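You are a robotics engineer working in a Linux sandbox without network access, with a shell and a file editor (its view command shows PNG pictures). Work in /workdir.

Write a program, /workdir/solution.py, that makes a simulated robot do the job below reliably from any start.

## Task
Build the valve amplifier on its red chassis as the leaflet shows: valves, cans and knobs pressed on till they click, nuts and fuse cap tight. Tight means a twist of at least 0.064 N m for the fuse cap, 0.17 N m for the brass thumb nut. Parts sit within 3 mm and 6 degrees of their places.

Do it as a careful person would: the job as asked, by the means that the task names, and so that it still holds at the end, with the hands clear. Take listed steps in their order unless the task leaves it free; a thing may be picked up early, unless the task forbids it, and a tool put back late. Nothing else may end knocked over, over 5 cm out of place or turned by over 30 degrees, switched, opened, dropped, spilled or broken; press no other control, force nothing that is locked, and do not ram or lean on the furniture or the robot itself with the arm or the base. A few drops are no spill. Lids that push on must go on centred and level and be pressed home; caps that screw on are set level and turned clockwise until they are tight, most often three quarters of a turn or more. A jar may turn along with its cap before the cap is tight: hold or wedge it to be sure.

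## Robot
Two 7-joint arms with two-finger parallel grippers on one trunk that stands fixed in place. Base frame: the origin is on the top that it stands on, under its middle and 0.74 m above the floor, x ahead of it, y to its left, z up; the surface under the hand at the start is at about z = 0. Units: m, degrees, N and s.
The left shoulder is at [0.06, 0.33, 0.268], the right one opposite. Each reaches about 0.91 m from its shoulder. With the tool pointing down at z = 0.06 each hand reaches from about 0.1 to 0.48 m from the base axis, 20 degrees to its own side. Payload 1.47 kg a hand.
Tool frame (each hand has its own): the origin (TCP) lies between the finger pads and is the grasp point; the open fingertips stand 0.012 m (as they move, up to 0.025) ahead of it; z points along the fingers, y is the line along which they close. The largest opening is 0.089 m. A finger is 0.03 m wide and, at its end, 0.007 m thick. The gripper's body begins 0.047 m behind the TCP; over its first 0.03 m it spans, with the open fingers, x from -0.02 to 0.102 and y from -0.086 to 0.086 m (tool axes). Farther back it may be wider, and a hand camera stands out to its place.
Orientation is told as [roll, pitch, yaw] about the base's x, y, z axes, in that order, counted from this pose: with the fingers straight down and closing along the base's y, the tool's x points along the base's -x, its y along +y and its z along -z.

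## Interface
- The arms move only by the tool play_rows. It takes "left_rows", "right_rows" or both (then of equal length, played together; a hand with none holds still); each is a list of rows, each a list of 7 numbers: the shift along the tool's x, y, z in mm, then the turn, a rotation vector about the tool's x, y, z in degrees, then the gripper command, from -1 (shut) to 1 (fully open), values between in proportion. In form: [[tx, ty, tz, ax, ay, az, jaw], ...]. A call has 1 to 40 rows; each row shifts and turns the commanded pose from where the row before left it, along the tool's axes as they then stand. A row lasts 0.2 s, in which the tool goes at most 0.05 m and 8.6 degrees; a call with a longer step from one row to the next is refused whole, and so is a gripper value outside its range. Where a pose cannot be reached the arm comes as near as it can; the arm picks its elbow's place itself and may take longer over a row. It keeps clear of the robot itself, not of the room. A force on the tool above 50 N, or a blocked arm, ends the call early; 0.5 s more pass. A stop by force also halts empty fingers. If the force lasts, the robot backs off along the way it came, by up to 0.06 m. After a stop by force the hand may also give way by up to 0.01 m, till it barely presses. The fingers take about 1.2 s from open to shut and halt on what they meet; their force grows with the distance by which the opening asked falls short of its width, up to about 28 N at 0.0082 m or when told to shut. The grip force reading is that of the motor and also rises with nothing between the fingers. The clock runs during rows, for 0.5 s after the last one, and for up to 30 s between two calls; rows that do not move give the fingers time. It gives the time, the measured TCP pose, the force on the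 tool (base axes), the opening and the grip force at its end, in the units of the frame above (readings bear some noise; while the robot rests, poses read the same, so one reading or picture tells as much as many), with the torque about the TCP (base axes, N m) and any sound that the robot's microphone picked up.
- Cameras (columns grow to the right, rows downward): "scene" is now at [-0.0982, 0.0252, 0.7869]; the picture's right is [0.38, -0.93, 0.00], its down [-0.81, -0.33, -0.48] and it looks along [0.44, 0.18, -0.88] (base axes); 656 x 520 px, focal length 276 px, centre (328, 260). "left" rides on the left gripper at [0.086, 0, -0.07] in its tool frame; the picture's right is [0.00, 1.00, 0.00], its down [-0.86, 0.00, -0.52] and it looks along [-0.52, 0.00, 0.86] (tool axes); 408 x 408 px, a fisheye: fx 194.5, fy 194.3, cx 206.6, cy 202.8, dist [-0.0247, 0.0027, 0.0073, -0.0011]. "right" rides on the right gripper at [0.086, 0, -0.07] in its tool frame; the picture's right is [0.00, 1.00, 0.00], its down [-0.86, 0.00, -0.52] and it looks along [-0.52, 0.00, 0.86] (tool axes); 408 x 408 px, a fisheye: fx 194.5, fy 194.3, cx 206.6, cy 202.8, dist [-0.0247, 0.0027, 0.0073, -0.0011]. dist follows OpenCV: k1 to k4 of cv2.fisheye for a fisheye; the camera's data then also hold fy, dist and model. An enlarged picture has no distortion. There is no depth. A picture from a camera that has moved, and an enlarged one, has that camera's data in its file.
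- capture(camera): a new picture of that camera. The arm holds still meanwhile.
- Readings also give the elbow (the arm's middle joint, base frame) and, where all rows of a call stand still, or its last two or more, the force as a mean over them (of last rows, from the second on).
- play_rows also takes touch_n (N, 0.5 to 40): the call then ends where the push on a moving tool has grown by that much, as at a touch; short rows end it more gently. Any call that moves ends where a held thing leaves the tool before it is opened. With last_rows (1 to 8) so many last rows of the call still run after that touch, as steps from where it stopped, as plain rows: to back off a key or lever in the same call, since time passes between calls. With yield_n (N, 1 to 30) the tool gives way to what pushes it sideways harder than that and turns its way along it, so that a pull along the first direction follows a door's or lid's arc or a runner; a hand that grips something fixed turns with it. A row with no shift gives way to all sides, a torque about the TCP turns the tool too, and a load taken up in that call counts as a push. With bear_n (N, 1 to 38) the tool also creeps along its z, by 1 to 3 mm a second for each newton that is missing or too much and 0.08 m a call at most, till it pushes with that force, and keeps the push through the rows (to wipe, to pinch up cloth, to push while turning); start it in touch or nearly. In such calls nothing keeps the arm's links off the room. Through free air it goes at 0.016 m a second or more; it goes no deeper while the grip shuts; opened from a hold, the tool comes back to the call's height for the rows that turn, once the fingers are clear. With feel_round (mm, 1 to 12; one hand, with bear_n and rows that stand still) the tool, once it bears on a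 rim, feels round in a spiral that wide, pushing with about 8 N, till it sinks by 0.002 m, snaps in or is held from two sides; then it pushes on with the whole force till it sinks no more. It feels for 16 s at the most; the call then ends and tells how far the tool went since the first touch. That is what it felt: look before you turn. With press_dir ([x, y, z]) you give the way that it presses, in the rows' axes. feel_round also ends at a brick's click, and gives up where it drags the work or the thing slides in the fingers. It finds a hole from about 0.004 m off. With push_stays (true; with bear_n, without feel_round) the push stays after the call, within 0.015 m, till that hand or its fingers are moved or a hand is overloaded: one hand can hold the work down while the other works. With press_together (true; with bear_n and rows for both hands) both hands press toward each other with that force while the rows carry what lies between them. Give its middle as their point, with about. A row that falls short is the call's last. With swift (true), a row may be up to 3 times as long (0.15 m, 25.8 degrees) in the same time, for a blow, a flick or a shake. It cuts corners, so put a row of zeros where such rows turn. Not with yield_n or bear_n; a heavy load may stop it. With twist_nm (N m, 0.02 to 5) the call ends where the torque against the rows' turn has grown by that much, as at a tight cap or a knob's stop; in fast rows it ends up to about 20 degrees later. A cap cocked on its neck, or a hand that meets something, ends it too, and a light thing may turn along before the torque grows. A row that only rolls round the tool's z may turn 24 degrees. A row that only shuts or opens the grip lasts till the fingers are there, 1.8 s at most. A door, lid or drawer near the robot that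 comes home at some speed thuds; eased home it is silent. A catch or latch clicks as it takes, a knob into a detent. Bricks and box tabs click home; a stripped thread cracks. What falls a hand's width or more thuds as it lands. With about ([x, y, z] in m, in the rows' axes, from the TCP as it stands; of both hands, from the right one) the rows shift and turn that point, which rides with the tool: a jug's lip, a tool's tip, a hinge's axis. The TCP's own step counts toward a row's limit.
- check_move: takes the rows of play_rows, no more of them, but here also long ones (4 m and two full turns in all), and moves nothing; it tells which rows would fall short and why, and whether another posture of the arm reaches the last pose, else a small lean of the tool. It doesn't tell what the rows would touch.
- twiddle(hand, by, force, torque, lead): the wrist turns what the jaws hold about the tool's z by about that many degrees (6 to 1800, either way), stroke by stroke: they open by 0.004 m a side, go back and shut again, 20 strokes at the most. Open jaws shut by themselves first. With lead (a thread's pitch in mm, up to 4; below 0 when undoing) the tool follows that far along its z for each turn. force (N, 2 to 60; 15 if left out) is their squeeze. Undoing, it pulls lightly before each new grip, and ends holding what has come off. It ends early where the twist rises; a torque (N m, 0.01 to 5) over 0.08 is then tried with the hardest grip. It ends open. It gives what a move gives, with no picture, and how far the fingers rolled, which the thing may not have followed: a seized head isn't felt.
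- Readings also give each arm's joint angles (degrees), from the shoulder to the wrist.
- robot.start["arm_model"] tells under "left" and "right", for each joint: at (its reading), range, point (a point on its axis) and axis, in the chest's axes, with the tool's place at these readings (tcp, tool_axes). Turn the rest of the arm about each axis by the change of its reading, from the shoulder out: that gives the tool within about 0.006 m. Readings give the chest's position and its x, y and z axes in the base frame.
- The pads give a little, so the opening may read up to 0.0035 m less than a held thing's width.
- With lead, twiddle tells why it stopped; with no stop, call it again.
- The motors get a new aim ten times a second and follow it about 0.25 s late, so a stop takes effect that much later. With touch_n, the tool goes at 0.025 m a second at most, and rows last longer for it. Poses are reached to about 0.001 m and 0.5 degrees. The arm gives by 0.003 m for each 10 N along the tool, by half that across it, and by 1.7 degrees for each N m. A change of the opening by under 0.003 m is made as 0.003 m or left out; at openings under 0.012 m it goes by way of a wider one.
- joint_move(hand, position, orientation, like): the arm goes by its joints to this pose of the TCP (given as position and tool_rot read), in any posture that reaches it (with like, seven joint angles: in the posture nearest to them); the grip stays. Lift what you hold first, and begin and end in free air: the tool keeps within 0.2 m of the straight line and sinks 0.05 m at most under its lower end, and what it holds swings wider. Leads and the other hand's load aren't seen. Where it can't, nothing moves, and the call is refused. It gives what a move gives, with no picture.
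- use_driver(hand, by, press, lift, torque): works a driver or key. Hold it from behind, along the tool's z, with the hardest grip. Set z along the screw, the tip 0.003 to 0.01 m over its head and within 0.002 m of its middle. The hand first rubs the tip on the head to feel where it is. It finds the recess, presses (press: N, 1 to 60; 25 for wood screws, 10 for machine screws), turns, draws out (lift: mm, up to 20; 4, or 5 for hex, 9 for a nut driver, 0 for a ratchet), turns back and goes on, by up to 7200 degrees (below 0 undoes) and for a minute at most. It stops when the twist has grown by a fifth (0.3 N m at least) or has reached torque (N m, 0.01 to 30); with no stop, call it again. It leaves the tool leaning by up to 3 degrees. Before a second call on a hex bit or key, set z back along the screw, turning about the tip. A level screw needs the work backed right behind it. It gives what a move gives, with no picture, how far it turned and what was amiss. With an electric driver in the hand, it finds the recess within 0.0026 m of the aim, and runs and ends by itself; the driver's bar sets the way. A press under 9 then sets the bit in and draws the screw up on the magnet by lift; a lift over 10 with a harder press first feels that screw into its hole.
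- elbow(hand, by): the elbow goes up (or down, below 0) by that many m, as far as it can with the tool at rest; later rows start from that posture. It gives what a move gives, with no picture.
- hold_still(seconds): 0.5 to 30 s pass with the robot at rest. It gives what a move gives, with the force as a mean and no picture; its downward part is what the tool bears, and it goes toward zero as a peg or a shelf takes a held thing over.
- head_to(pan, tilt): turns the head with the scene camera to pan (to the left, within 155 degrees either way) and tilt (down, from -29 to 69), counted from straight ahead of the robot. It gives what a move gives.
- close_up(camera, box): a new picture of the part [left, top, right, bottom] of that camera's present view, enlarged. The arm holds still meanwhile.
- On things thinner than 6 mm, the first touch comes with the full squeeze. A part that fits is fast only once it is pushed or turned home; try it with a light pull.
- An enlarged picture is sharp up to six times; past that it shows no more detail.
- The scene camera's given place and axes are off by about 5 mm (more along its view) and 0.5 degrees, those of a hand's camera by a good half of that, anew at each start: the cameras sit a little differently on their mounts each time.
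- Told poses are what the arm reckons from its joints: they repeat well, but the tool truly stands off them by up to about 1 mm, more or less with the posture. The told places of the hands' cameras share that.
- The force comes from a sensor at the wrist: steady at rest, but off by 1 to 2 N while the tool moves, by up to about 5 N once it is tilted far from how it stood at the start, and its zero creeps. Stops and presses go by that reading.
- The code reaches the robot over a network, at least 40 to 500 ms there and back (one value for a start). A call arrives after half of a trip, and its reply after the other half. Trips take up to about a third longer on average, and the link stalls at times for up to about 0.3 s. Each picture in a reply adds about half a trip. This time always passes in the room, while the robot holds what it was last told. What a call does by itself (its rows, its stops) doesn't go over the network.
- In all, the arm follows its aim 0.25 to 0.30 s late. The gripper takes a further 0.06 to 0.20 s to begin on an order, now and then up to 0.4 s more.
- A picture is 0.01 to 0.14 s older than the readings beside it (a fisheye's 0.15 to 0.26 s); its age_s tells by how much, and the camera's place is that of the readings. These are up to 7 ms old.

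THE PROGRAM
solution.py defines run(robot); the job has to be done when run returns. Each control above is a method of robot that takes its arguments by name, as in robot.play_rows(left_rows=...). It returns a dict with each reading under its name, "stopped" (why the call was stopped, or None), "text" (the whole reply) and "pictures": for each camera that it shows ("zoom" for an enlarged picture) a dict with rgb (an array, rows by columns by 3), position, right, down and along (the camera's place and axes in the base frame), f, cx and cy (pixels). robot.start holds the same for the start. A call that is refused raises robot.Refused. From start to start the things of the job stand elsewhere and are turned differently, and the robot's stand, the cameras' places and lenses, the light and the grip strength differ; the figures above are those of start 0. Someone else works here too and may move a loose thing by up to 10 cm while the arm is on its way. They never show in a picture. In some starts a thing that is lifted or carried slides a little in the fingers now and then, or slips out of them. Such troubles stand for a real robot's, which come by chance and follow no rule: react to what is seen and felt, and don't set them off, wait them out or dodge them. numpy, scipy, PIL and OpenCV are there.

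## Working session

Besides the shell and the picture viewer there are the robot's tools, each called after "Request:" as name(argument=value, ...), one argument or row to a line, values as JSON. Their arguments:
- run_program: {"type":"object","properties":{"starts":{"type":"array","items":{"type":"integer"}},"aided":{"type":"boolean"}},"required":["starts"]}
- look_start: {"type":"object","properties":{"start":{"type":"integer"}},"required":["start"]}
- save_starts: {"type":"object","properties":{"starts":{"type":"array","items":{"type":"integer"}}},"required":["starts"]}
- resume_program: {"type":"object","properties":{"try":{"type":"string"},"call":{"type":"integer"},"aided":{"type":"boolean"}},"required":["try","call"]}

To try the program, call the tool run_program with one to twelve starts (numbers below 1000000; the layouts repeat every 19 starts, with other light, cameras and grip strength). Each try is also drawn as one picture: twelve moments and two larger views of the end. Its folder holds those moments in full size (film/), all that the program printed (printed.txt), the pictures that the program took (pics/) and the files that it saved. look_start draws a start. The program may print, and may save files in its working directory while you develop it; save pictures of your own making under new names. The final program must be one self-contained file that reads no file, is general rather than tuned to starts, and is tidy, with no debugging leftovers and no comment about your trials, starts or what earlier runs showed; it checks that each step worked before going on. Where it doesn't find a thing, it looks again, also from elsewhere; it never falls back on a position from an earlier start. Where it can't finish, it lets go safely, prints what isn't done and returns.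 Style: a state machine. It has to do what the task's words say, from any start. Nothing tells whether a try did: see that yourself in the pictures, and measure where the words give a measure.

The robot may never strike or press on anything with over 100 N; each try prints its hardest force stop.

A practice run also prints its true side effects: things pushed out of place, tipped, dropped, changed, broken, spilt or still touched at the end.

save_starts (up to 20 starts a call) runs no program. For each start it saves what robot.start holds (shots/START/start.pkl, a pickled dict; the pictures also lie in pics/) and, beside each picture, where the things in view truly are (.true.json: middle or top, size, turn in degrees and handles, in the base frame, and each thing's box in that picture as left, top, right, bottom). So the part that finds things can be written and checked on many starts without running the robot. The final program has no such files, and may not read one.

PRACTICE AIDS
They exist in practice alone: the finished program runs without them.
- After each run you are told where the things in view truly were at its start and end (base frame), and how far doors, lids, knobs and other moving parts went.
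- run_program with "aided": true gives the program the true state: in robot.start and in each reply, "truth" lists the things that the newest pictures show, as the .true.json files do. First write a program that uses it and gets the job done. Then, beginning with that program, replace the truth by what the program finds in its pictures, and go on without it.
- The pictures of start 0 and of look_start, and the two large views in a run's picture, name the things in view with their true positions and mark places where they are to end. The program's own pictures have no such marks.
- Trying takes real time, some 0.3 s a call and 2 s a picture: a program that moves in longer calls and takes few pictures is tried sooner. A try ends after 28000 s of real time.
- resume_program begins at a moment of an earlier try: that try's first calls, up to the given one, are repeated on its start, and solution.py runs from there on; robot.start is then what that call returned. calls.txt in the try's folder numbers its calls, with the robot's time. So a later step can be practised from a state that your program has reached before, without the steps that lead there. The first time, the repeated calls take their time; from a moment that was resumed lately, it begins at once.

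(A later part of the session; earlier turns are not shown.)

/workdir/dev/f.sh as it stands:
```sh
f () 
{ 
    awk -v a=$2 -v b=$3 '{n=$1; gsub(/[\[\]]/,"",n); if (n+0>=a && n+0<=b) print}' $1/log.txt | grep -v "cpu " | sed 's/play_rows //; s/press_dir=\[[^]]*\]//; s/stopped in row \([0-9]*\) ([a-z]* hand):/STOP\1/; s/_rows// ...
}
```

```bash
cd /workdir/dev/src; cat 60_plan.py
```

```text
# ---------------------------------------------------------------------------------------------- planning

TIP = tip_depth(0.025)
PAD_CORNERS = np.array([[x, 0, z] for x in (-PAD_WIDTH / 2, PAD_WIDTH / 2) for z in (TIP - PAD_LENGTH, TIP)])
RELEASE = 0.010                 # how much wider than a part the fingers open to let go of it
PASSING, STANDING, LAYING = 1.5, 5, 9    # the costs of passing a part on, and of putting it down upright or otherwise;
                                         # one unit is a little less room or a poorer grip


@dataclass
class Hold:
    """How a part lies in the fingers, in tool axes. The fields may have a row for each of many holds."""
    kind: Round | Plate
    centre: np.ndarray
    axis: np.ndarray
    width: np.ndarray
    cost: np.ndarray

    def __getitem__(self, rows):
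        return Hold(self.kind, *(np.asarray(values)[rows] for values in (self.centre, self.axis, self.width, self.cost)))

    def tool_pose(self, centre, axes):
        """The tool's pose that gives the part this centre and these axes."""
        R = axes @ np.swapaxes(frame(self.axis, np.cross([0, 1, 0], self.axis) + 1e-3 * UP), -1, -2)
        return centre - (R @ self.centre[..., None])[..., 0], R

    def aimed(self, R, target):
        """The tool's pose nearest to the given axes that puts the part where the target is."""
        axis = R @ self.axis
        across = np.cross(axis, target.axis * np.sign(axis @ target.axis))
        R = rotation(unit(across) * np.degrees(np.arcsin(np.linalg.norm(across)))) @ R
        return target.centre - R @ self.centre, R

    def part(self, p, R):
        return Part(self.kind, p + R @ self.centre, R @ self.axis)

    def skin(self):
        return Part(self.kind, self.centre, self.axis).skin(0.006)

    def as_taken(self, part, p, R):
        """This hold, as it comes out when the fingers close on the part at this pose and square it up."""
        if abs(self.axis[1]) > 0.5:
            return replace(self, centre=(part.centre - p) @ R * [1, 0, 1])
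        axis = unit(part.axis @ R * [1, 0, 1])
        return replace(self, centre=(part.centre - p) @ R * [1, 0, 1], axis=axis * np.sign(axis @ self.axis))

    def slipped(self, change):
        """This hold after the part slid along the tool's z and x (mm) and tipped between the pads (degrees)."""
        along, across, tip = np.moveaxis(change[..., None], -2, 0)
        turn = Rotation.from_rotvec(tip * [0, 1, 0], degrees=True)
        pivot = self.centre + self.axis * np.clip(self.pad_span(), -self.kind.length / 2, self.kind.length / 2).mean()
        centre = self.centre + (along * UP + across * [1, 0, 0]) * MM
        return replace(self, centre=pivot + turn.apply(centre - pivot), axis=turn.apply(self.axis))

    def toll(self, change):
        """How much better a change must fit a picture to be believed. One picture tells little of depth and tilt,
        and a part slides most readily along the fingers or along itself."""
        z, x, tip = change.T
        askew = np.minimum(np.abs(x), np.abs(x * self.axis[2] - z * self.axis[0]) + 0.2 * np.abs(x))
        return 0.01 * np.hypot(x, z) + (0.02 if self.kind is GUARD else 0.08) * askew + 0.02 * np.abs(tip) + 0.09 * marked(change)

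    def pad_span(self):
        """From where to where the pads reach along the part's axis."""
        along = np.sum((PAD_CORNERS - self.centre[..., None, :]) * self.axis[..., None, :], -1)
        return along.min(-1), along.max(-1)


def marked(change):
    """Whether a change in a hold is greater than the camera's own errors could make it seem."""
    z, x, tip = change.T
    return (np.hypot(x, z) > 2.2) | (np.abs(tip) > 4)


@cache
def holds_of(kind):
    """The ways of holding a kind of part, each with a cost for how little of the pads it uses."""
    if kind is GUARD:
        along, depth, pitch = grid(np.arange(-25, 26) * 0.005, np.array([0.008, 0.006, 0.004, 0.002]), [-30, -10, 0, 10, 30])
        axes = rotation(pitch[:, None] * [0, 1, 0])[:, :, 0]
        centres = (tip_depth(2 * kind.radius) - depth)[:, None] * UP + along[:, None] * axes
        holds = Hold(kind, centres, axes, 0 * along + 2 * kind.radius, 30 * np.abs(along) + 0.004 / depth + 0.5 * (pitch != 0))
        return holds[(pitch != 0) | (np.abs(along) < 0.041)]
    reach, step = kind.length / 2, np.clip(kind.length / 12, 0.0015, 0.005)
    angle, along, beside = grid(np.radians(np.arange(0, 360, 15)), np.arange(-reach - 0.012, reach + 0.012, step),
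                                np.arange(-4, 5) * (0.003 if kind.radius > 0.005 else 0.002))
    axes = np.c_[np.sin(angle), 0 * angle, -np.cos(angle)]
    centres = TIP * UP - along[:, None] * axes - beside[:, None] * np.cross([0, 1, 0], axes)
    heights = np.arange(0.25 * MM - reach, reach, 0.5 * MM)
    x, _, z = np.moveaxis(centres[:, None] + heights[:, None] * axes[:, None], -1, 0)
    inside = np.minimum(PAD_WIDTH / 2 - np.abs(x), np.minimum(TIP - z, z - TIP + PAD_LENGTH))
    radii = kind.radius_at(heights) * (inside > 0)
    widths = 2 * radii.max(1)
    touching = (inside > 0) & (radii > widths[:, None] / 2 - 0.6 * MM)
    margin, contact = (inside * touching).max(1) + 1e-9, touching.sum(1) * 0.5 * MM + 1e-9
    off_centre = (x * touching).sum(1) * 0.5 * MM / contact
    costs = 0.5 * (0.004 / margin) ** 2 + 0.5 * (0.005 / contact) ** 2 + 0.3 * (off_centre / 0.01) ** 2 + 3 * np.abs(centres[:, 0])
    rows = (widths > 1.7 * kind.radius) & (costs < 2.5) & (z.min(1) - kind.radius * np.abs(axes[:, 0]) > -0.034)
    depths, flat = np.arange(-5, 8, 3) * MM, kind.radius_at([0.3 * MM - reach, reach - 0.3 * MM]).min()
    x, depth = grid(np.arange(-3, 4) * 0.003, depths[(depths > 0) | (flat + depths > 0.008)])
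    by_the_ends = (np.c_[x, 0 * x, tip_depth(kind.length) - depth], np.tile([0.0, 1, 0], (len(x), 1)), 0 * x + kind.length,
                   1 + 50 * np.abs(x) + 80 * kind.radius * np.exp(-depth / 0.006))
    return Hold(kind, *(np.concatenate([some[rows], more]) for some, more in zip((centres, axes, widths, costs), by_the_ends)))


def attitudes(part):
    """All the axes of a part that come to the same."""
    if part.kind is GUARD:
        return frame(np.array([part.axis, -part.axis]), part.shape.axes(part.axis)[:, 2])
    return frame(part.axis, UP + [1e-3, 0, 0]) @ rotation(np.arange(0, 360, 10.0)[:, None] * UP)


def crowding(gap, enough):
    return np.where(gap < 0.5 * MM, np.inf, 2 * np.maximum(0, 1 - gap / enough) ** 2)


def leaning(R, most=52):
    lean = angle_between(R[..., 2], -UP)
    return np.where(lean > most, np.inf, (lean / 45) ** 2)


class Planner:
    """Chooses hands, holds and poses for one step of the leaflet; without a step, for putting a part aside."""

    def __init__(self, rig, bench, mover, kind, step=None):
        self.rig, self.bench, self.mover, self.step = rig, bench, mover, step
        self.holds = holds_of(kind)
        self.tried = []     # the poses in which the part has been picked up, fitted or turned
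        self.origin = None  # the part as it lay before it was first picked up
        self.leeway = 0.0   # how far the fingers may seem to cut into things, once there has been no other way
        self.untakeable = {hand: np.full(len(self.holds.cost), step is None) for hand in OTHER}
        self.fitting_costs = {hand: self.costs_of_fitting(hand) if step else self.holds.cost + np.inf for hand in OTHER}

    def round_place(self, hand):
        """What a hand has to keep clear of at the part's place."""
        return self.mover.obstacles(hand, self.step, self.bench.seated(self.step).centre)

    def staleness(self, p, R):
        """The cost of poses that are like those already tried; half of it if the hand is turned the other way round."""
        cost = np.zeros(len(p))
        for (tried_p, tried_R), (way, toll) in itertools.product(self.tried, (([1, 1, 1], 1.5), ([-1, -1, 1], 0.75))):
            cost += toll * ((np.linalg.norm(p - tried_p, axis=1) < 0.01) & (np.abs(R * way - tried_R).max((1, 2)) < 0.3))
        return cost

    def strain(self, hand, p, R, openings, solids):
        """The cost of coming down to each pose and going up again: a long reach, joints near their limits, little room."""
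        arm, cost = self.rig.arms[hand], np.full(len(p), np.inf)
        flat = [solid for solid in solids if solid.half[1] > 0.05 and solid.half[2] < 0.01]
        others = [solid for solid in solids if not any(solid is one for one in flat)]
        for opening in np.unique(openings):
            rows = np.flatnonzero(openings == opening)
            points = np.vstack([hand_points(opening), finger_points(max(opening - RELEASE, 0))])
            gap = np.full(len(rows), 0.006)
            for out, up in ((0, 0), (0.015, 0), (0, 0.025), (0.04, 0), (0, 0.06)):
                gap = np.minimum(gap, gaps(points, p[rows] + out * upward(R[rows]) + up * UP, R[rows], others, 0.006) + self.leeway)
                rows, gap = rows[gap > 0.5 * MM], gap[gap > 0.5 * MM]
            cost[rows] = crowding(gap, 0.006) + crowding(room(points, p[rows], R[rows], flat, 0.003) + self.leeway, 0.003) / 2
        rows = np.isfinite(cost)
        q, ease = arm.solve(p[rows], R[rows])
        wrist_room = clearance(arm.forward(q)[2][:, 5], self.bench.standing()) - 0.05
        cost[rows] += shortfall(ease) + crowding(wrist_room, 0.025) + (np.linalg.norm(p[rows] - arm.foot, axis=1) / 0.7) ** 4
        return cost

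    def fitting_options(self, hand, holds):
        """For each of the holds and each way round, the tool's pose with the part at its place, and the cost."""
        target = self.bench.seated(self.step)
        axes = attitudes(target)
        index, way = grid(np.arange(len(holds.cost)), np.arange(len(axes)))
        p, R = holds[index].tool_pose(target.centre, axes[way])
        cost = 2 * np.sqrt(leaning(R))
        rows = np.flatnonzero(np.isfinite(cost))
        cost[rows] += self.strain(hand, p[rows], R[rows], holds.width[index[rows]] + RELEASE, self.round_place(hand))
        return p, R, cost

    def costs_of_fitting(self, hand):
        """The cost of fitting the part from each hold; only those that are square to the pads are gone into."""
        holds = self.holds
        beside = np.abs(np.cross(holds.centre - TIP * UP, holds.axis)[:, 1])
        upright = holds.axis[:, 2] < -0.99
        likely = np.where(upright, np.isin(np.rint(beside / MM), (0, 6)), (beside < 0.004) & (holds.axis[:, 2] < -0.7))
        rows = np.flatnonzero(np.abs(holds.axis[:, 2]) < 0.01 if holds.kind is GUARD else likely & (holds.cost < 1.5))
        costs = np.full(len(holds.cost), np.inf)
        costs[rows] = self.fitting_options(hand, holds[rows])[2].reshape(len(rows), -1).min(1)
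        return costs + holds.cost

    def rule_out(self, hand, hold):
        """Remembers that the hand could not get to the place with a hold at this angle."""
        self.fitting_costs[hand][angle_between(self.holds.axis, hold.axis) < 8] = np.inf

    def rule_out_passing(self, hand, hold):
        """Remembers that the other hand found no way to take the part over at the angle that seemed best."""
        best = self.passing_costs(hand, hold[None]).argmin()
        self.untakeable[OTHER[hand]] |= angle_between(self.holds.axis, self.holds.axis[best]) < 8

    def fittings(self, hand, hold):
        """The cost of fitting the part as the hand holds it, and the poses in which to try it, the best first."""
        if np.isinf(self.fitting_costs[hand][angle_between(self.holds.axis, hold.axis) < 8]).all():
            return np.inf, []
        p, R, cost = self.fitting_options(hand, hold[None])
        cost += angle_between(R[:, :, 0], self.rig.pose(hand)[1][:, 0]) / 1500
        hover = p + self.step.hover * UP
        cost += 0.8 * self.bench.hides(hover + R @ hold.centre, hover + R @ self.rig.cameras[hand].place)
        best = best_of(cost, p, R, lambda rows: self.staleness(p[rows], R[rows]))
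        return cost.min(), [(p[i], R[i]) for i, _ in itertools.islice(best, 8)]

    def has_room(self, hand, hold, pose):
        openings = np.array([hold.width + RELEASE])
        return np.isfinite(self.strain(hand, *stacked([pose]), openings, self.round_place(hand))[0])

    def putting_costs(self, holds):
        """The cost of putting the part down from each hold, and of fitting it from the best hold after that."""
        best = min(10, *(costs.min() for costs in self.fitting_costs.values()))
        return holds.cost + best + np.where(holds.axis[..., 2] < -0.6, STANDING, LAYING)

    def onward_costs(self, hand):
        """For each hold, the cost of fitting the part from it or of putting it down for a better one."""
        return np.minimum(self.fitting_costs[hand], self.putting_costs(self.holds))

    def passing_costs(self, hand, holds):
        """For each of the hand's holds and each of the other hand's, the cost of passing the part on, and of what follows."""
        space = self.holds.pad_span()[0] - holds.pad_span()[1][:, None]
        cost = self.holds.cost + self.onward_costs(OTHER[hand]) + np.clip(0.006 - space, 0, None) * 60
        cost[:, self.untakeable[OTHER[hand]] | (self.holds.axis[:, 2] > -0.6)] = np.inf
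        awkward = PASSING + 0.4 * (holds.axis[:, :1] > 0.5)
        return np.where((space > 0) & (holds.axis[:, 2:] > -0.15) & (np.abs(holds.axis[:, 1:2]) < 0.5), cost + awkward, np.inf)

    def picks(self, part):
        """Yields ways to pick the part up, as (hand, hold, opening, pose), the best with what follows first."""
        holds, axes = self.holds, attitudes(part)
        index, way = grid(np.arange(len(holds.cost)), np.arange(len(axes)))
        p, R = holds[index].tool_pose(part.centre, axes[way])
        rows = np.isfinite(leaning(R)) & (placed(PAD_CORNERS, p, R)[..., 2].min(1) > -0.01)
        index, p, R = index[rows], p[rows], R[rows]
        _, first, alike = np.unique(R.round(3).reshape(-1, 9) + 0, axis=0, return_index=True, return_inverse=True)
        cost = holds.cost[index] + 0.7 * leaning(R) + self.staleness(p, R)
        options = []
        for hand, arm in self.rig.arms.items():
            onward = np.minimum(self.onward_costs(hand), self.passing_costs(hand, holds).min(1))
            in_reach = arm.solve(np.tile(part.centre, (len(first), 1)), R[first])[1][alike] > -10
            onward += 0.4 * (hand != nearer_hand(part.centre))
            for play, toll in ((0.016, 0), (0.008, 0.3)):
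                options.append((np.full(len(p), hand), np.minimum(holds.width[index] + play, FULL_OPENING), index, p, R,
                                np.where(in_reach, cost + onward[index] + toll, np.inf)))
        hands, openings, index, p, R, cost = map(np.concatenate, zip(*options))
        solids = {hand: self.mover.obstacles(hand, part, part.centre) for hand in OTHER}

        def strain(rows):
            extra = np.zeros(len(rows))
            for hand in np.unique(hands[rows]):
                own = rows[hands[rows] == hand]
                extra[hands[rows] == hand] = self.strain(hand, p[own], R[own], openings[own], solids[hand])
            return extra

        for i, _ in best_of(cost, p, R, strain):
            yield str(hands[i]), holds[index[i]], openings[i], (p[i], R[i])

    def drags(self, part):
        """Yields (hand, pose, shift) for drawing the part toward open ground with the shut fingertips on its top."""
        skin, shifts = part.skin(), 0.04 * heading(np.arange(0, 360, 20.0))
        walls = [solid for solid in self.bench.solids(part) if solid.top > skin[:, 2].min() + 0.003]
        rooms = clearance(np.linspace(0, shifts, 6)[:, :, None] + skin, walls).min(2)
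        free = (rooms.min(0) > min(0, rooms[0, 0] - MM)) & (rooms[0] > -0.004)
        way, yaw, lean = grid(np.flatnonzero(free), np.arange(0, 360, 30.0), [-25, 0, 25])
        R = pointing_down(yaw) @ rotation(lean[:, None] * [1, 0, 0])
        p = np.r_[part.centre[:2], skin[:, 2].max()] - tip_depth(0) * R[:, :, 2]
        cost = leaning(R) - 60 * np.minimum(rooms[-1, way], 0.04) + self.staleness(p, R)
        for hand in sorted(OTHER, key=lambda hand: hand != nearer_hand(part.centre)):
            solids = self.mover.obstacles(hand, part, part.centre)

            def strain(rows):
                return sum(self.strain(hand, p[rows] + share * shifts[way[rows]], R[rows], 0.0 * rows, solids) for share in (0, 0.5, 1))

            for i, _ in itertools.islice(best_of(cost, p, R, strain), 5):
                yield hand, (p[i], R[i]), shifts[way[i]]

    def handovers(self, hand, hold):
        """Yields the other hand's hold and both hands' poses for passing the part on in the air, the best first."""
        costs = self.passing_costs(hand, hold[None])[0]
        taker, other = self.holds[costs.argmin()], OTHER[hand]
        points = {hand: hand_points(hold.width + RELEASE), other: hand_points(taker.width + 0.024)}
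        own = cKDTree(placed(points[hand], *hold.tool_pose(np.zeros(3), np.eye(3))))
        turns = [turn for turn in (90, 270, 0, 180) if own.query(
            placed(points[other], *taker.tool_pose(np.zeros(3), rotation(turn * UP)))[np.abs(points[other][:, 2]) > 0.026])[0].min() > 0.008]
        y, swing, rise, roll, turn = grid([-0.06, 0.03], [-30, 0, 30], [0, 20, 45, 70], np.arange(0, 360, 15.0), turns)
        toward = heading(np.sign(self.rig.arms[other].foot[1]) * 90 + swing)
        axis = toward * np.cos(np.radians(rise))[:, None] + UP * np.sin(np.radians(rise))[:, None]
        axes = frame(axis) @ rotation(roll[:, None] * UP)
        centres = np.c_[np.interp(rise, [0, 45], [0.35, 0.31]), y, 0.25 + 0 * y]
        poses = {hand: hold.tool_pose(centres, axes), other: taker.tool_pose(centres, axes @ rotation(turn[:, None] * UP))}
        cost = 0.5 * (turn % 180 == 0) + np.abs(swing) / 150 + sum(0.2 * leaning(R, 100) for _, R in poses.values())
        solids = self.bench.solids()

        def strain(rows):
            return sum(shortfall(self.rig.arms[who].solve(p[rows], R[rows])[1] / 2)
                       + crowding(room(points[who], p[rows], R[rows], solids, 0.03) - 0.01, 0.02) for who, (p, R) in poses.items())

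        for i, _ in best_of(cost, *poses[hand], strain):
            yield taker, {who: (p[i], R[i]) for who, (p, R) in poses.items()}

    def resting_places(self, hand, hold):
        """Yields poses in which to set the part down on the bench or on a mat, where both hands can get at it if may be;
        failing that, back where it came from. Fingers that stand out below it have to stop a little short."""
        kind, solids = hold.kind, self.mover.obstacles(hand)
        x, y = grid(np.arange(0.16, 0.5, 0.02), np.arange(-0.3, 0.7, 0.02))
        spots = np.c_[x, y, 0 * x]
        mats = [board.solids()[0] for board in self.bench.boards.values() if board.kind is not LEAD_BOARD]
        from_edges = np.array([replace(mat, half=mat.half + UP).distance(spots) for mat in mats] + [x + 1])
        spots[:, 2] = BOARD * (from_edges.min(0) < 0)
        others = [solid for solid in solids if not any(np.array_equal(solid.centre, mat.centre) for mat in mats)]
        free = np.minimum(clearance(spots + 0.004 * UP, others), np.abs(from_edges).min(0)) - np.hypot(kind.length / 2, kind.radius)
        worth = np.where(free > 0.015, np.minimum(free, 0.05) * 40, -np.inf)
        for who, arm in self.rig.arms.items():
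            ease = arm.solve(spots, pointing_down(bearing(spots - arm.foot)))[1]
            worth -= np.minimum(shortfall(ease / 2), 5 + 9 * (who == hand)) + (np.linalg.norm(spots - arm.foot, axis=1) / 0.6) ** 4
            worth -= 15 * np.maximum(0, 0.27 - np.linalg.norm(spots - arm.foot, axis=1))
        rests = [(UP, 0), (-UP, 4)] * (kind is not GUARD) + [(heading(way), 3) for way in np.arange(0, 360, 45.0)]
        places = [(Part(kind, spots[spot] - kind.underside(axis[None])[..., 2].min() * UP, axis), toll - worth[spot])
                  for spot, (axis, toll) in itertools.product(np.argsort(-worth)[:40:4], rests)]
        options = []
        for (part, toll), short in itertools.product([*places, (self.origin, 12)], (0, 0.005, 0.01)):
            p, R = hold.tool_pose(part.centre + short * UP, attitudes(part))
            options.append((p, R, toll + 1000 * short + leaning(R, 60) + self.staleness(p, R)))
        p, R, cost = map(np.concatenate, zip(*options))
        openings = np.full(len(p), min(hold.width + RELEASE, FULL_OPENING))
        for i, _ in best_of(cost, p, R, lambda rows: self.strain(hand, p[rows] + 0.002 * UP, R[rows], openings[rows], solids)):
            yield p[i], R[i]

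    def strokes(self):
        """Yields (hand, hold, first pose, angle) of the longest turns that a hand can give the screwed part, the best first."""
        part = self.bench.seated(self.step)
        part.centre -= self.step.thread * MM * UP
        axes = frame(UP, heading(np.arange(0, -720, -5.0)))
        options = []
        for hand, lean in itertools.product(OTHER, range(-75, 76, 15)):
            axis = rotation([0, lean, 0]) @ -UP
            hold = Hold(part.kind, TIP * UP - (part.kind.length / 2 - 0.0085) * axis, axis, 2 * part.kind.radius, 0)
            p, R = hold.tool_pose(part.centre, axes)
            openings = np.full(72, hold.width + RELEASE)
            strain = np.tile(self.strain(hand, p[:72], R[:72], openings, self.round_place(hand)), 2) + self.staleness(p, R)
            for first, count in itertools.product(range(72), (3, 4, 6, 8, 10, 12, 16, 20, 24, 30, 36, 44, 52, 60)):
                cost = strain[first:first + count + 1].max() + 6 / np.sqrt(count) + abs(lean) / 22
                options += [(cost, (hand, lean), first, count, hold, (p[first], R[first]))] if np.isfinite(cost) else []
        tried = []
        for _, way, first, count, hold, pose in sorted(options, key=lambda option: option[0]):
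            alike = [(start - first) % 72 + span <= count for other, start, span in tried if other == way]
            if len(alike) < 3 and not any(alike):
                tried.append((way, first, count))
                yield way[0], hold, pose, 5.0 * count
```

```bash
cd /workdir/dev; W=400 python r1.py 040_start374:501,504,519,522,538,541; cat src/40_bench.py src/55_eyes.py
```

```text
# ---------------------------------------------------------------------------------------------- the job

@dataclass(frozen=True, eq=False)
class Step:
    """One part to be fitted. Heights are those of the part's centre, in mm."""
    name: str
    kind: Round | Plate
    site: tuple         # on the chassis
    entry: float        # the greatest height at which the part can meet something
    seat: float         # its height when it is home, or for a screwed part when its thread starts
    push: float         # N, enough to make it enter its hole
    clicks: bool = False
    twist: float = 0.0  # N m, with a margin over what counts as tight
    thread: float = 0.0  # how far it goes down as it is screwed on

    @property
    def hover(self):
        """How far above its seat the part is held for a last look, in metres."""
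        return (self.entry - self.seat + 20) * MM


LEAFLET = (Step("rectifier", RECTIFIER, (0, 55.5), 92, 82, 20, clicks=True),
           Step("first power valve", POWER_VALVE, (24.5, -5), 98, 88, 20, clicks=True),
           Step("second power valve", POWER_VALVE, (78, -5), 98, 88, 20, clicks=True),
           Step("first small valve", SMALL_VALVE, (-80, -5), 83, 75, 20, clicks=True),
           Step("second small valve", SMALL_VALVE, (-35, -5), 83, 75, 20, clicks=True),
           Step("first can", CAN, (-80, -5), 137, 77, 8, clicks=True),
           Step("second can", CAN, (-35, -5), 137, 77, 8, clicks=True),
           Step("guard", GUARD, (0, -5), 156, 138, 6),
           Step("first nut", NUT, POSTS[0], 160, 154, 5, twist=0.25, thread=6),
           Step("second nut", NUT, POSTS[1], 160, 154, 5, twist=0.25, thread=6),
           Step("fuse", FUSE, (90, -58), 74, 61, 3),
           Step("fuse cap", CAP, (90, -58), 93, 69, 5, twist=0.12, thread=3),
           Step("middle knob", KNOB, DIALS[1], 70, 58, 8, clicks=True),
           Step("left knob", KNOB, DIALS[0], 70, 58, 8, clicks=True),
           Step("right knob", KNOB, DIALS[2], 70, 58, 8, clicks=True))

BACK_WALL = box([0.75, 0, 0.5], [0.3, 3, 1])
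SHELF = box([0.65, 0, 0.8], [0.4, 3, 0.4])   # it overhangs the back of the bench


class Bench:
    """What is known to stand on the bench."""

    def __init__(self, arms):
        self.columns = [rod([0, 0, 0], [0, 0, 0.04], 0.06), MAST, *(arm.column() for arm in arms)]
        self.chassis = self.leaflet = self.cloth = None
        self.lost = True     # whether the chassis has yet to be found, or found again
        self.boards = {}
        self.loose = []
        self.mistaken = []   # parts that a close look did not bear out
        self.strictness = 1  # the share of the usual agreement that is asked of a part; less for one that stays missing
        self.fitted = []     # the steps whose parts stand in their places

    def seated(self, step):
        axis = heading(self.chassis.yaw) if step.kind is GUARD else UP
        return Part(step.kind, self.chassis.at([*step.site, step.seat]), axis)

    def needed(self, kind):
        return sum(step.kind is kind for step in LEAFLET if step not in self.fitted)

    def standing(self, but=None):
        """The leaflet and the amplifier; room for them all over if they are yet to be found."""
        leaflet = self.leaflet or box([0.6, 0.19, 0.135], [0.28, 0.5, 0.27])
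        if self.lost:
            return [leaflet, box([0.3, 0.2, 0.08], [0.4, 0.7, 0.16])]
        fitted = [self.seated(step) for step in self.fitted if step is not but]
        return [leaflet, *self.chassis.solids(), *(solid for part in fitted for solid in part.solids())]

    def tall_solids(self, but=None):
        return self.columns + self.standing(but)

    def solids(self, but=None):
        """Everything, but for one loose part or the part of one step."""
        things = [*self.boards.values(), *(part for part in self.loose if part is not but)]
        return [BACK_WALL, SHELF, *self.tall_solids(but), *(solid for thing in things for solid in thing.solids()),
                *filter(None, [self.cloth])]

    def hides(self, centre, eye):
        """Whether the amplifier is in the way from an eye to a part."""
        return clearance(np.linspace(eye, centre, 40, axis=-2)[..., :30, :], self.tall_solids()).min(-1) < 0.001

    def in_stands(self, kind):
        """The places on the boards in which a part of the kind may have been left standing."""
        board, stands, foot = {FUSE: (VALVE_BOARD, slice(0, 1), 0.009), RECTIFIER: (VALVE_BOARD, slice(1, 4), 0.011),
                               POWER_VALVE: (VALVE_BOARD, slice(1, 4), 0.011),
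                               SMALL_VALVE: (CAN_BOARD, slice(0, 2), 0.013)}.get(kind, (None, None, None))
        if board not in self.boards:
            return []
        return [Part(kind, stand.centre * [1, 1, 0] + (foot + kind.length / 2) * UP, UP, kind.sure)
                for stand in self.boards[board].solids()[1:][stands]]

    def note_boards(self, patch):
        self.cloth = patch.cloth() or self.cloth
        for kind in BOARDS:
            board = patch.candidates(kind)[0]
            if board.score > kind.sure:
                self.boards[kind] = Part(kind, board.centre * [1, 1, 0] + BOARD / 2 * UP, heading(bearing(board.axis)))

    def over_deck(self, point):
        return point[2] > DECK * MM and self.chassis.solids()[0].distance(point * [1, 1, 0] + 0.02 * UP) < 0

    def patch(self, views, middle, half):
        """A patch of the bench, of the deck or of the top of what stands on the deck, by where its middle is."""
        _, body, *fixtures = self.standing()
        boards = [solid for board in self.boards.values() for solid in board.solids() if solid.half[1] > 0.05]
        if middle[2] > TOPS * MM:
            return Patch(views, middle, half, [*boards, body, *fixtures], self.columns)
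        if self.over_deck(middle):
            return Patch(views, middle, half, [*boards, body], fixtures[:2] + self.columns)
        return Patch(views, middle, half, boards, [body, *self.columns])

    def believes(self, part):
        return part.score >= self.strictness * part.kind.sure

    def note_parts(self, patch, kinds):
        """Replaces what is known of these kinds in a patch of the bench by what it shows."""
        found = []
        for kind in kinds:
            expected = [part for part in self.loose + self.in_stands(kind) if part.kind is kind and patch.holds(part)]
            found += patch.candidates(kind, expected)
        found = [part for part in found if not any(part.kind is other.kind and overlap(part, other) for other in self.mistaken)]
        kept = [part for part in self.loose if not (part.kind in kinds and patch.holds(part))]
        self.loose = []
        for part in sorted(found + kept, key=lambda part: part.kind.sure - part.score):
            alike = sum(other.kind is part.kind and other not in kept for other in self.loose)
            if (self.believes(part) and (part in kept or alike < self.needed(part.kind))
                    and not any(overlap(part, other) for other in self.loose)):
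                self.loose.append(part)

    def note_again(self, part, found):
        """Replaces a part by the best of those that a close look found near it, and gives that; or None."""
        self.loose = [other for other in self.loose if other is not part]
        for seen in found:
            if self.believes(seen) and (overlap(seen, part) or not any(overlap(seen, other) for other in self.loose)):
                self.loose.append(seen)
                return seen
        self.mistaken.append(part)
        return None


def overlap(a, b):
    """Whether two parts take up the same room, so that they cannot both be there."""
    def core(part):
        return part.centre + np.linspace(-0.4, 0.4, 9)[:, None] * part.kind.length * part.axis

    return min(a.distance(core(b)).min(), b.distance(core(a)).min()) < 0.002
# ---------------------------------------------------------------------------------------------- looking round

SIDES = (np.array([0.25, -0.12, 0]), np.array([0.29, 0.5, 0]))
MIDDLE = np.array([0.28, 0.22, 0])
OUTSKIRTS = (np.array([0.25, -0.45, 0]), np.array([0.28, 0.8, 0]), np.array([0.1, 0.0, 0]))


def corners(middle, half):
    return middle + half * np.array([[-1, -1, 0], [-1, 1, 0], [1, -1, 0], [1, 1, 0]])


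def nearer_hand(point):
    return "left" if point[1] > 0.17 else "right"


class Eyes:
    """Keeps the picture of the bench up to date by looking at it with the hand cameras."""

    def __init__(self, rig, bench, mover):
        self.rig, self.bench, self.mover = rig, bench, mover

    def view(self, hand, middle, half):
        """A view of a level square, less what the robot, the leaflet and the amplifier hide of it."""
        rig, bench = self.rig, self.bench
        tiles = corners(middle, half / 2) if half > 0.15 else [middle]
        pictures = [rig.photograph(hand, corners(tile, half / np.sqrt(len(tiles)) + 0.005)) for tile in tiles]
        view = View(pictures, rig.cameras[hand], middle, half, np.clip(half / 200, 0.0003, 0.0007))
        for points in (*np.split(finger_points(rig.opening(hand)), 2), BODY_POINTS[BODY_POINTS[:, 0] < 0.04]):
            view.hide(placed(points, *rig.pose(hand)))
        arms = rig.arms[hand].links(rig.joints(hand))[:2] + rig.arms[OTHER[hand]].links(rig.joints(OTHER[hand]))
        for solid in bench.tall_solids() + [replace(link, half=link.half * [0.8, 0.8, 1]) for link in arms]:
            points = solid.surface(0.02)
            view.hide(points if solid is bench.leaflet else points[points[:, 2] > max(middle[2], (DECK - 1) * MM)])
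        return view

    def views(self, middle, half, azimuth, slant, distance):
        """Two views of a level square from opposite sides."""
        hand, views = nearer_hand(middle), []
        marks = np.vstack([middle, corners(middle, 0.6 * half)])
        if (self.rig.pose(hand)[0] - middle) @ heading(azimuth) < 0:
            azimuth += 180
        for side in (azimuth, azimuth + 180):
            self.mover.look_at(hand, marks, side, slant, distance, side if half > 0.15 else None)
            views.append(self.view(hand, middle, half))
        if half > 0.15:
            self.rig.cameras[hand].wood = np.mean([view.wood for view in views], 0)
        return views

    def survey(self, middle, half, kinds, azimuth=0):
        """Finds the parts of these kinds on a square of the bench or of the amplifier."""
        views = self.views(middle, half, azimuth, 16 if half > 0.15 else 24, max(2 * half, 0.27))
        if half > 0.15:
            self.bench.note_boards(Patch(views, middle, half))
        self.bench.note_parts(self.bench.patch(views, middle, half), kinds)

    def inspect(self, part):
        """A close look at both ends of a part. Gives the part as it is seen then, or None if it is not there."""
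        half = part.kind.length / 2 + 0.025
        across_arm = bearing(part.centre - self.rig.arms[nearer_hand(part.centre)].foot) + 90
        azimuth = bearing(part.axis) if abs(part.axis[2]) < 0.8 and part.kind is not GUARD else across_arm
        views = self.views(part.centre, min(half, 0.15), azimuth, 28, max(0.22, 2 * half))
        patch = self.bench.patch(views, part.centre, half)
        return self.bench.note_again(part, map(patch.settled, patch.candidates(part.kind, [part])))

    def find_chassis(self):
        """Looks for the red chassis from high up, and for the leaflet behind it; its dials tell how it is turned."""
        rig, bench = self.rig, self.bench
        bench.lost = True
        for middle, azimuth in itertools.product((MIDDLE, *SIDES), (180, 90)):
            hand = next((who for who in OTHER if len(self.mover.load[who])), "left" if middle[1] > 0.3 else "right")
            self.mover.look_at(hand, corners(middle, 0.1), azimuth, 15, 0.475, azimuth)
            ahead = middle + [0.05, 0, 0]
            view = View([rig.photograph(hand, corners(ahead + 0.04 * UP, 0.21))], rig.cameras[hand], ahead, 0.36, 0.001)
            bench.leaflet = bench.leaflet or find_leaflet(view)
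            if bench.leaflet:
                view.hide(bench.leaflet.surface(0.05))
            for _, (x, y, _), yaw in Patch([view], middle, 0.2).rectangles("red", 0.27, 0.17, DECK * MM)[:2]:
                guess = Chassis(x, y, yaw)
                if len(self.mover.load[hand]):
                    self.face_dials(hand, guess)
                sighting = self.sighting(hand, guess, np.arange(-6, 7, 2))
                if len(sighting[2]) >= 2:
                    chassis, miss = fit_chassis(guess, [sighting], rig.cameras, False)
                    if miss < 0.002:
                        bench.chassis, bench.lost = chassis, False
                        return sighting
        raise Setback("the chassis was not found")

    def sighting(self, hand, chassis, turns=(0,)):
        picture = self.rig.photograph(hand, chassis.dial_strip())
        return hand, picture, find_dials(picture, self.rig.cameras[hand].error, chassis, turns)

    def face_dials(self, hand, chassis):
        self.mover.look_at(hand, chassis.dial_marks(), chassis.yaw - 90, 12, 0.26, strict=16, field=40)

    def calibrate(self, hand, sightings):
        """Sees the dials from three sides, which tells where the camera truly sits on the hand."""
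        marks = self.bench.chassis.dial_marks()
        outward = bearing(marks.mean(0) - self.rig.arms[hand].foot)
        for turn, slant, distance in ((-100, 5, 0.25), (0, 18, 0.33), (100, 5, 0.25)):
            self.mover.look_at(hand, marks, outward + turn, slant, distance, outward + turn)
            sightings.append(self.sighting(hand, self.bench.chassis))
        if sum(len(dials) for _, _, dials in sightings[-3:]) < 6:
            raise Setback("the dials did not show")
        self.bench.chassis, miss = fit_chassis(self.bench.chassis, sightings, self.rig.cameras, True)
        if miss > 0.003:
            raise Setback("the chassis was moved while it was being measured")

    def check_chassis(self, hand):
        """Takes a new look at the dials, as the chassis stands loose."""
        bench = self.bench
        for _ in range(2):
            self.face_dials(hand, bench.chassis)
            sighting = self.sighting(hand, bench.chassis, (0, -2, 2))
            if len(sighting[2]) >= 2:
                seen, miss = fit_chassis(bench.chassis, [sighting], self.rig.cameras, False)
                if miss < 0.001:
                    bench.chassis, bench.lost = bench.chassis.updated(seen), False
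                    return
            self.find_chassis()
        raise Setback("the dials did not show")

    def check_hold(self, hand, hold):
        """How the part lies in the fingers now, as the hand's own camera sees it; it may have slid or tipped."""
        (p, R), camera, kind = self.rig.pose(hand), self.rig.cameras[hand], hold.kind
        centre, eye = p + R @ hold.centre, p + R @ camera.place
        if self.bench.hides(centre, eye):
            return hold
        half, axes = min(kind.length / 2 + kind.radius / 2, 0.045) + 0.012, frame(eye - centre, R[:, 1])
        view = View([self.rig.photograph(hand, corners(0, half) @ axes.T + centre)], camera, centre, half, half / 200, axes)
        changes = np.zeros((1, 3))
        for blur, step, counts, keep in ((1, 1, (8, 6, 3), 8), (0.5, 0.4, (2, 2, 2), 3), (0.3, 0.15, (2, 2, 2), 1)):
            around = np.stack(grid(*(np.arange(-count, count + 1) for count in counts)), 1) * step * [1.4, 1.4, 4]
            changes = (changes[:, None] + around).reshape(-1, 3)
            tried = hold.slipped(changes)
            scores = agreement(kind, p + tried.centre @ R.T, tried.axis @ R.T, [view], blur * MM, 0) - hold.toll(changes)
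            changes = changes[np.argsort(-scores)[:keep]]
        return hold.slipped(changes[0]) if scores.max() > 0.26 and marked(changes[0]) else hold
```

View /workdir/pics/m.png

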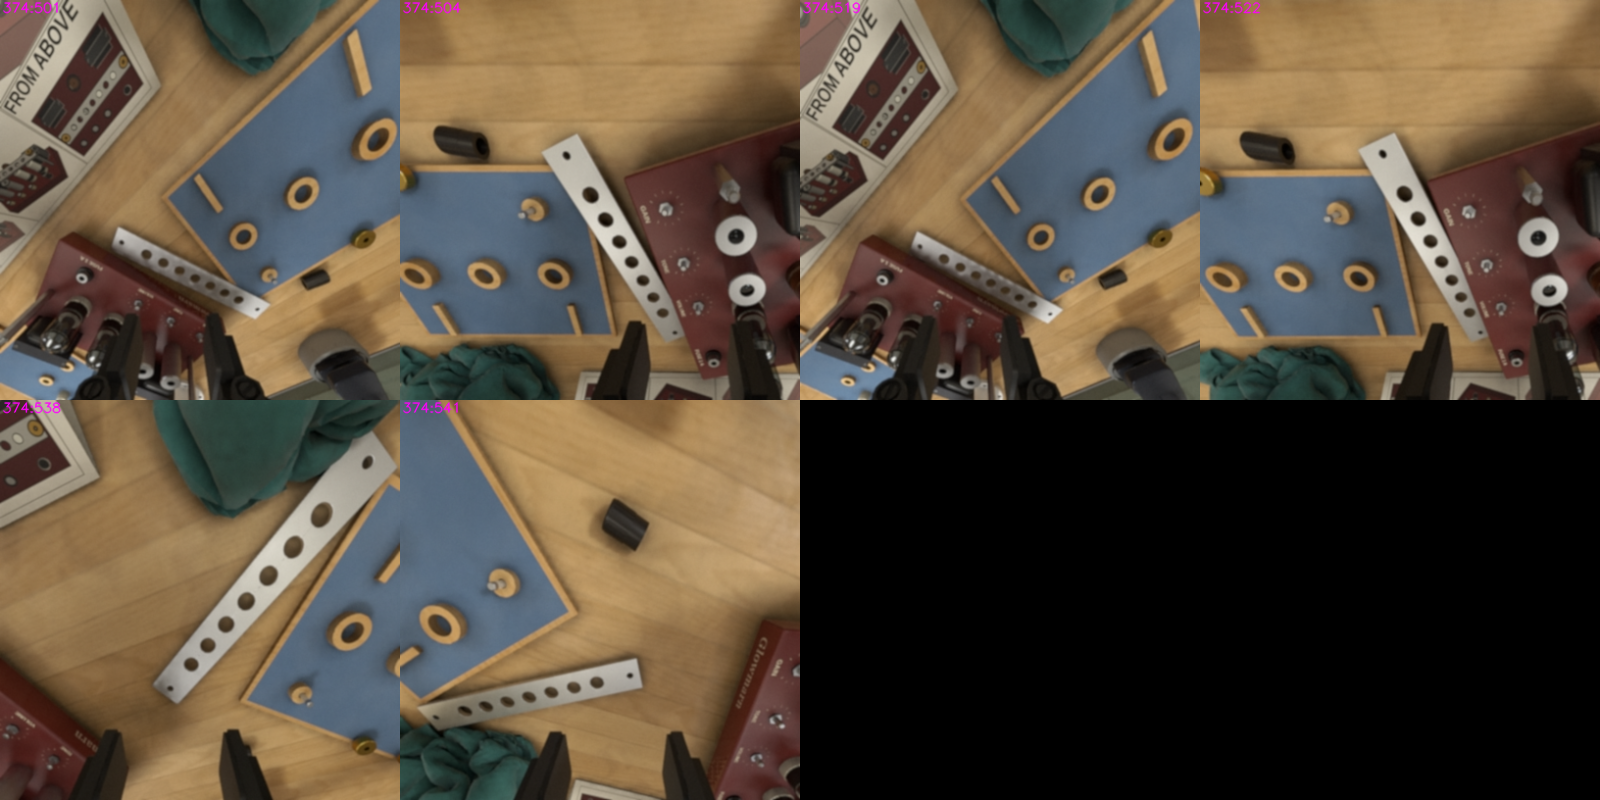

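```bash
cd /workdir/runs; . ../dev/f.sh; f 040_start366 140 206 175 | grep -v "check_move\|close_up" | sed 's/ q\[.*\]//; s/ T\[[^]]*\]//'
```

```text
140 179.3 right=3 bear_n=3   R [271.3,147.1,112.1] [-0.3,-0.1,-50.0] F[-2.3,-3.6,4.3] w29.5/28.0
   [140] PRESS power valve 3 3 2.7 
141 180.5 right=3 bear_n=23   R [271.0,146.6,110.5] [0.0,0.0,-50.0] F[-2.8,-3.6,12.4] w29.5/28.2
   [141] PRESS power valve 23 3 1.1 
142 181.7 right=3 bear_n=28   R [271.0,146.5,107.1] [0.2,0.2,-50.0] F[-5.2,-9.6,27.9] w29.5/27.6 heard: snap
   [142] PRESS power valve 28 3 -2.3 CLICK
143 182.9 right=3 bear_n=3   R [271.1,146.8,107.1] [-0.1,0.1,-50.0] F[-2.3,-2.9,2.1] w29.5/27.6
   [143] PRESS power valve 3 3 -2.3 CLICK
144 184.5 right=1  R [271.1,146.6,107.1] [0.1,0.2,-50.0] F[-0.1,0.1,0.2] w39.3/0.1
145 185.5 right=2  R [271.8,147.2,156.8] [0.1,0.2,-50.0] F[-0.2,-0.2,-0.2] w39.3/0.1
   [145] == CHOOSE first small valve
   [145] == INSPECT first small valve
147 190.8 right=13 swift=True  R [397.9,-452.8,279.9] [0.0,0.0,160.0] F[0.0,0.0,0.2] w39.3/0.0
149 192.5 left=5 swift=True  L [265.5,486.2,143.1] [-0.4,0.3,-114.7] F[-0.2,0.1,0.3] w37.2/0.1
152 195.2 left=9 swift=True  L [312.9,442.0,143.2] [0.1,0.3,104.9] F[-0.4,0.1,0.1] w37.2/0.0
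   [153] INSPECT small valve [318.6 461.4  19. ] -> [318.5 461.3  19.8] [-0.14, 0.99, -0.03] s0.95 err[0.5 0.3 0.8] tilt 92/90
   [153] == PICK first small valve
155 198.7 left=4 swift=True  L [318.9,455.0,67.6] [-0.2,1.7,98.3] F[-0.1,0.1,0.3] w37.2/0.1
156 201.3 left=10 touch_n=4  L [319.0,454.2,38.2] [0.3,1.8,98.3] F[-0.4,0.3,0.1] w37.2/0.1
157 202.7 left=1  L [318.9,454.1,38.2] [0.3,1.8,98.3] F[-0.3,0.0,0.2] w20.8/28.2
158 203.7 left=2  L [319.3,454.1,88.7] [0.2,1.7,98.4] F[-0.3,0.0,0.1] w20.8/27.7
   [158]  L phi-90[-23,7]x-8
   [158] == DECIDE first small valve
   [158] == PASS_OVER first small valve
160 207.3 left=14 swift=True  L [308.8,-42.1,256.7] [0.0,-44.9,-90.1] F[0.4,1.2,-0.5] w20.8/27.7
162 209.1 right=6 swift=True  R [310.7,-135.6,326.1] [-45.0,0.0,180.0] F[0.2,1.1,-0.2] w45.2/0.0
   [163] HOLD phi-90[-23,7]x-8  err[-0.   1.   0.3] tilt 45/43 -> phi-90[-23,7]x-8  err[-0.   1.   0.3] tilt 45/43
164 210.3 right=2  R [308.9,-103.1,291.5] [-45.0,-0.1,-180.0] F[0.2,0.9,-0.3] w45.2/0.1
165 212.8 right=9 touch_n=4  R [309.1,-84.7,275.2] [-45.0,0.0,180.0] F[0.1,1.0,-0.5] w45.2/0.1
166 214.4 right=1  R [309.4,-85.0,275.2] [-45.1,0.3,179.9] F[1.1,-0.3,-0.4] w20.8/27.9
167 215.6 left=1  L [309.5,-42.4,256.9] [0.1,-44.9,-90.2] F[0.6,1.3,-0.2] w30.5/0.1
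168 216.8 left=3  L [309.3,1.4,299.0] [0.2,-44.9,-90.2] F[0.2,1.4,-0.3] w30.5/0.0
   [168]  R phi0[11,48]x-0
   [168] == DECIDE first small valve
   [168] == FIT first small valve
170 220.1 left=12 swift=True  L [379.0,647.8,279.7] [-0.1,-0.2,-135.2] F[-0.1,0.2,-0.4] w30.5/0.1
172 222.7 right=9 swift=True  R [251.7,273.5,292.6] [-0.1,0.1,-40.4] F[0.0,-0.2,-0.2] w20.8/27.6
   [173] CHASSIS 276.7 225.7 -89.84 ([0.275, 0.225, 0.077], -90.0) 
175 224.6 right=4 swift=True  R [271.7,305.7,138.4] [0.1,0.1,-69.8] F[-0.1,0.1,0.1] w20.8/28.0
   [176] HOLD phi0[11,48]x-0  err[-0.1  0.4  0.5] tilt 0/2 -> phi0[11,48]x-0  err[-0.1  0.4  0.5] tilt 0/2
177 226.5 right=6 touch_n=4  R [271.2,306.7,123.2] [0.0,0.1,-69.8] F[-0.1,-0.1,0.2] w20.8/27.9
178 229.9 right=14 bear_n=3   R [271.5,307.1,118.2] [0.1,0.1,-69.8] F[-0.5,-0.7,3.5] w20.8/28.0
   [178] PRESS small valve 3 14 7.3 
179 231.1 right=3 bear_n=20   R [271.2,307.2,118.1] [0.6,0.7,-69.7] F[-1.3,-2.4,16.6] w20.8/27.8
   [179] PRESS small valve 20 3 7.2 
180 232.3 right=3 bear_n=3   R [271.6,307.9,118.1] [0.1,0.3,-69.7] F[-1.0,-0.8,5.1] w20.8/27.9
   [180] PRESS small valve 3 3 7.2 
181 235.7 right=14 bear_n=3   R [271.1,306.7,118.0] [0.0,0.2,-69.7] F[-0.9,-0.3,3.6] w20.8/27.8
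   [181] PRESS small valve 3 14 7.1 
182 236.9 right=3 bear_n=20   R [270.9,307.5,117.9] [0.6,0.7,-69.7] F[-1.6,-0.7,16.4] w20.8/27.6
   [182] PRESS small valve 20 3 7.0 
183 238.1 right=3 bear_n=3   R [271.3,308.0,118.0] [0.2,0.5,-69.7] F[-1.0,1.1,5.4] w20.8/27.9
   [183] PRESS small valve 3 3 7.1 
184 241.5 right=14 bear_n=3   R [271.8,306.4,118.2] [0.0,0.0,-69.8] F[-0.5,-0.6,3.4] w20.8/28.0
   [184] PRESS small valve 3 14 7.3 
185 242.7 right=3 bear_n=20   R [271.0,307.1,117.7] [0.6,0.6,-69.8] F[-1.1,-1.2,16.0] w20.8/27.8
   [185] PRESS small valve 20 3 6.8 
186 243.9 right=3 bear_n=3   R [271.4,307.6,117.8] [0.1,0.3,-69.7] F[-1.3,0.4,4.9] w20.8/28.2
   [186] PRESS small valve 3 3 6.9 
187 247.3 right=14 bear_n=3   R [272.4,306.8,118.1] [0.2,-0.1,-69.8] F[0.5,-0.5,3.4] w20.8/28.2
   [187] PRESS small valve 3 14 7.2 
188 248.5 right=3 bear_n=20   R [271.5,307.2,117.9] [0.6,0.6,-69.8] F[-1.3,-1.1,16.1] w20.8/28.0
   [188] PRESS small valve 20 3 7.0 
189 249.7 right=3 bear_n=3   R [272.0,307.9,117.8] [0.1,0.3,-69.7] F[-1.1,0.6,4.9] w20.8/28.2
   [189] PRESS small valve 3 3 6.9 
190 253.1 right=14 bear_n=3   R [272.9,306.3,118.0] [0.1,-0.1,-69.8] F[0.2,-0.6,3.4] w20.8/28.1
   [190] PRESS small valve 3 14 7.1 
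191 254.3 right=3 bear_n=20   R [271.7,307.8,117.6] [0.6,0.6,-69.8] F[-1.1,-1.0,16.2] w20.8/28.2
   [191] PRESS small valve 20 3 6.7 
192 255.5 right=3 bear_n=3   R [271.8,308.0,117.7] [0.3,0.4,-69.8] F[0.1,1.4,4.3] w20.8/28.1
   [192] PRESS small valve 3 3 6.8 
193 258.9 right=14 bear_n=3   R [273.2,306.3,117.8] [0.1,-0.1,-69.8] F[0.1,-0.4,3.9] w20.8/27.5
   [193] PRESS small valve 3 14 6.9 
194 260.1 right=3 bear_n=20   R [272.3,307.1,117.7] [0.7,0.5,-69.8] F[-0.3,-0.4,16.7] w20.8/27.3
   [194] PRESS small valve 20 3 6.8 
195 261.3 right=3 bear_n=3   R [272.4,307.8,117.6] [0.3,0.1,-69.8] F[-0.3,-0.2,5.6] w20.8/27.6
   [195] PRESS small valve 3 3 6.7 
196 269.6 right=3 bear_n=8  feel_round=4  R [278.2,304.1,111.5] [-0.3,0.1,-69.9] F[-0.3,0.3,1.1] w20.8/27.5 the right tool went sin
   [196] PRESS small valve 8 round 0.6 
197 271.6 right=7 bear_n=3   R [275.7,304.6,111.6] [0.3,-0.3,-70.1] F[2.9,-2.4,2.9] w20.8/27.7
   [197] PRESS small valve 3 7 0.7 
198 272.8 right=3 bear_n=20   R [273.7,307.1,110.8] [0.9,0.8,-70.0] F[2.1,0.4,16.0] w20.8/27.8
   [198] PRESS small valve 20 3 -0.1 
199 274.0 right=3 bear_n=3   R [273.5,307.3,110.8] [0.5,0.4,-70.0] F[1.6,1.3,5.1] w20.8/27.9
   [199] PRESS small valve 3 3 -0.1 
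200 275.1 right=3 bear_n=23   R [272.7,307.7,110.5] [1.0,1.1,-69.9] F[1.1,1.4,19.0] w20.8/28.1
   [200] PRESS small valve 23 3 -0.4 
201 276.4 right=3 bear_n=28   R [271.0,311.0,109.0] [1.2,1.8,-69.8] F[-0.7,5.9,23.7] w20.8/28.2
   [201] PRESS small valve 28 3 -1.9 
202 277.5 right=3 bear_n=33   R [268.7,313.9,105.6] [1.6,2.6,-69.6] F[-2.6,6.4,28.4] w20.8/27.9
   [202] PRESS small valve 33 3 -5.3 
203 278.7 right=3 bear_n=3   R [268.3,312.2,106.8] [0.6,0.9,-69.6] F[-3.0,6.7,8.8] w20.8/27.9
   [203] PRESS small valve 3 3 -4.1 
   [203] SETBACK the part did not go home
   [203] == RECOVER first small valve
204 279.5 right=1  R [268.3,312.2,106.8] [0.6,0.8,-69.6] F[-3.5,5.0,9.6] w20.8/27.7
205 280.7 right=3  R [271.9,307.2,156.8] [0.0,0.2,-70.1] F[-0.2,-0.1,-0.3] w20.8/27.8
   [206] HOLD phi0[11,48]x-0  err[-3.   8.  -6.1] tilt 0/47 -> phi0[11,48]x-0  err[-3.   8.  -6.1] tilt 0/47
   [206] == DECIDE first small valve
   [206] == FIT first small valve
```

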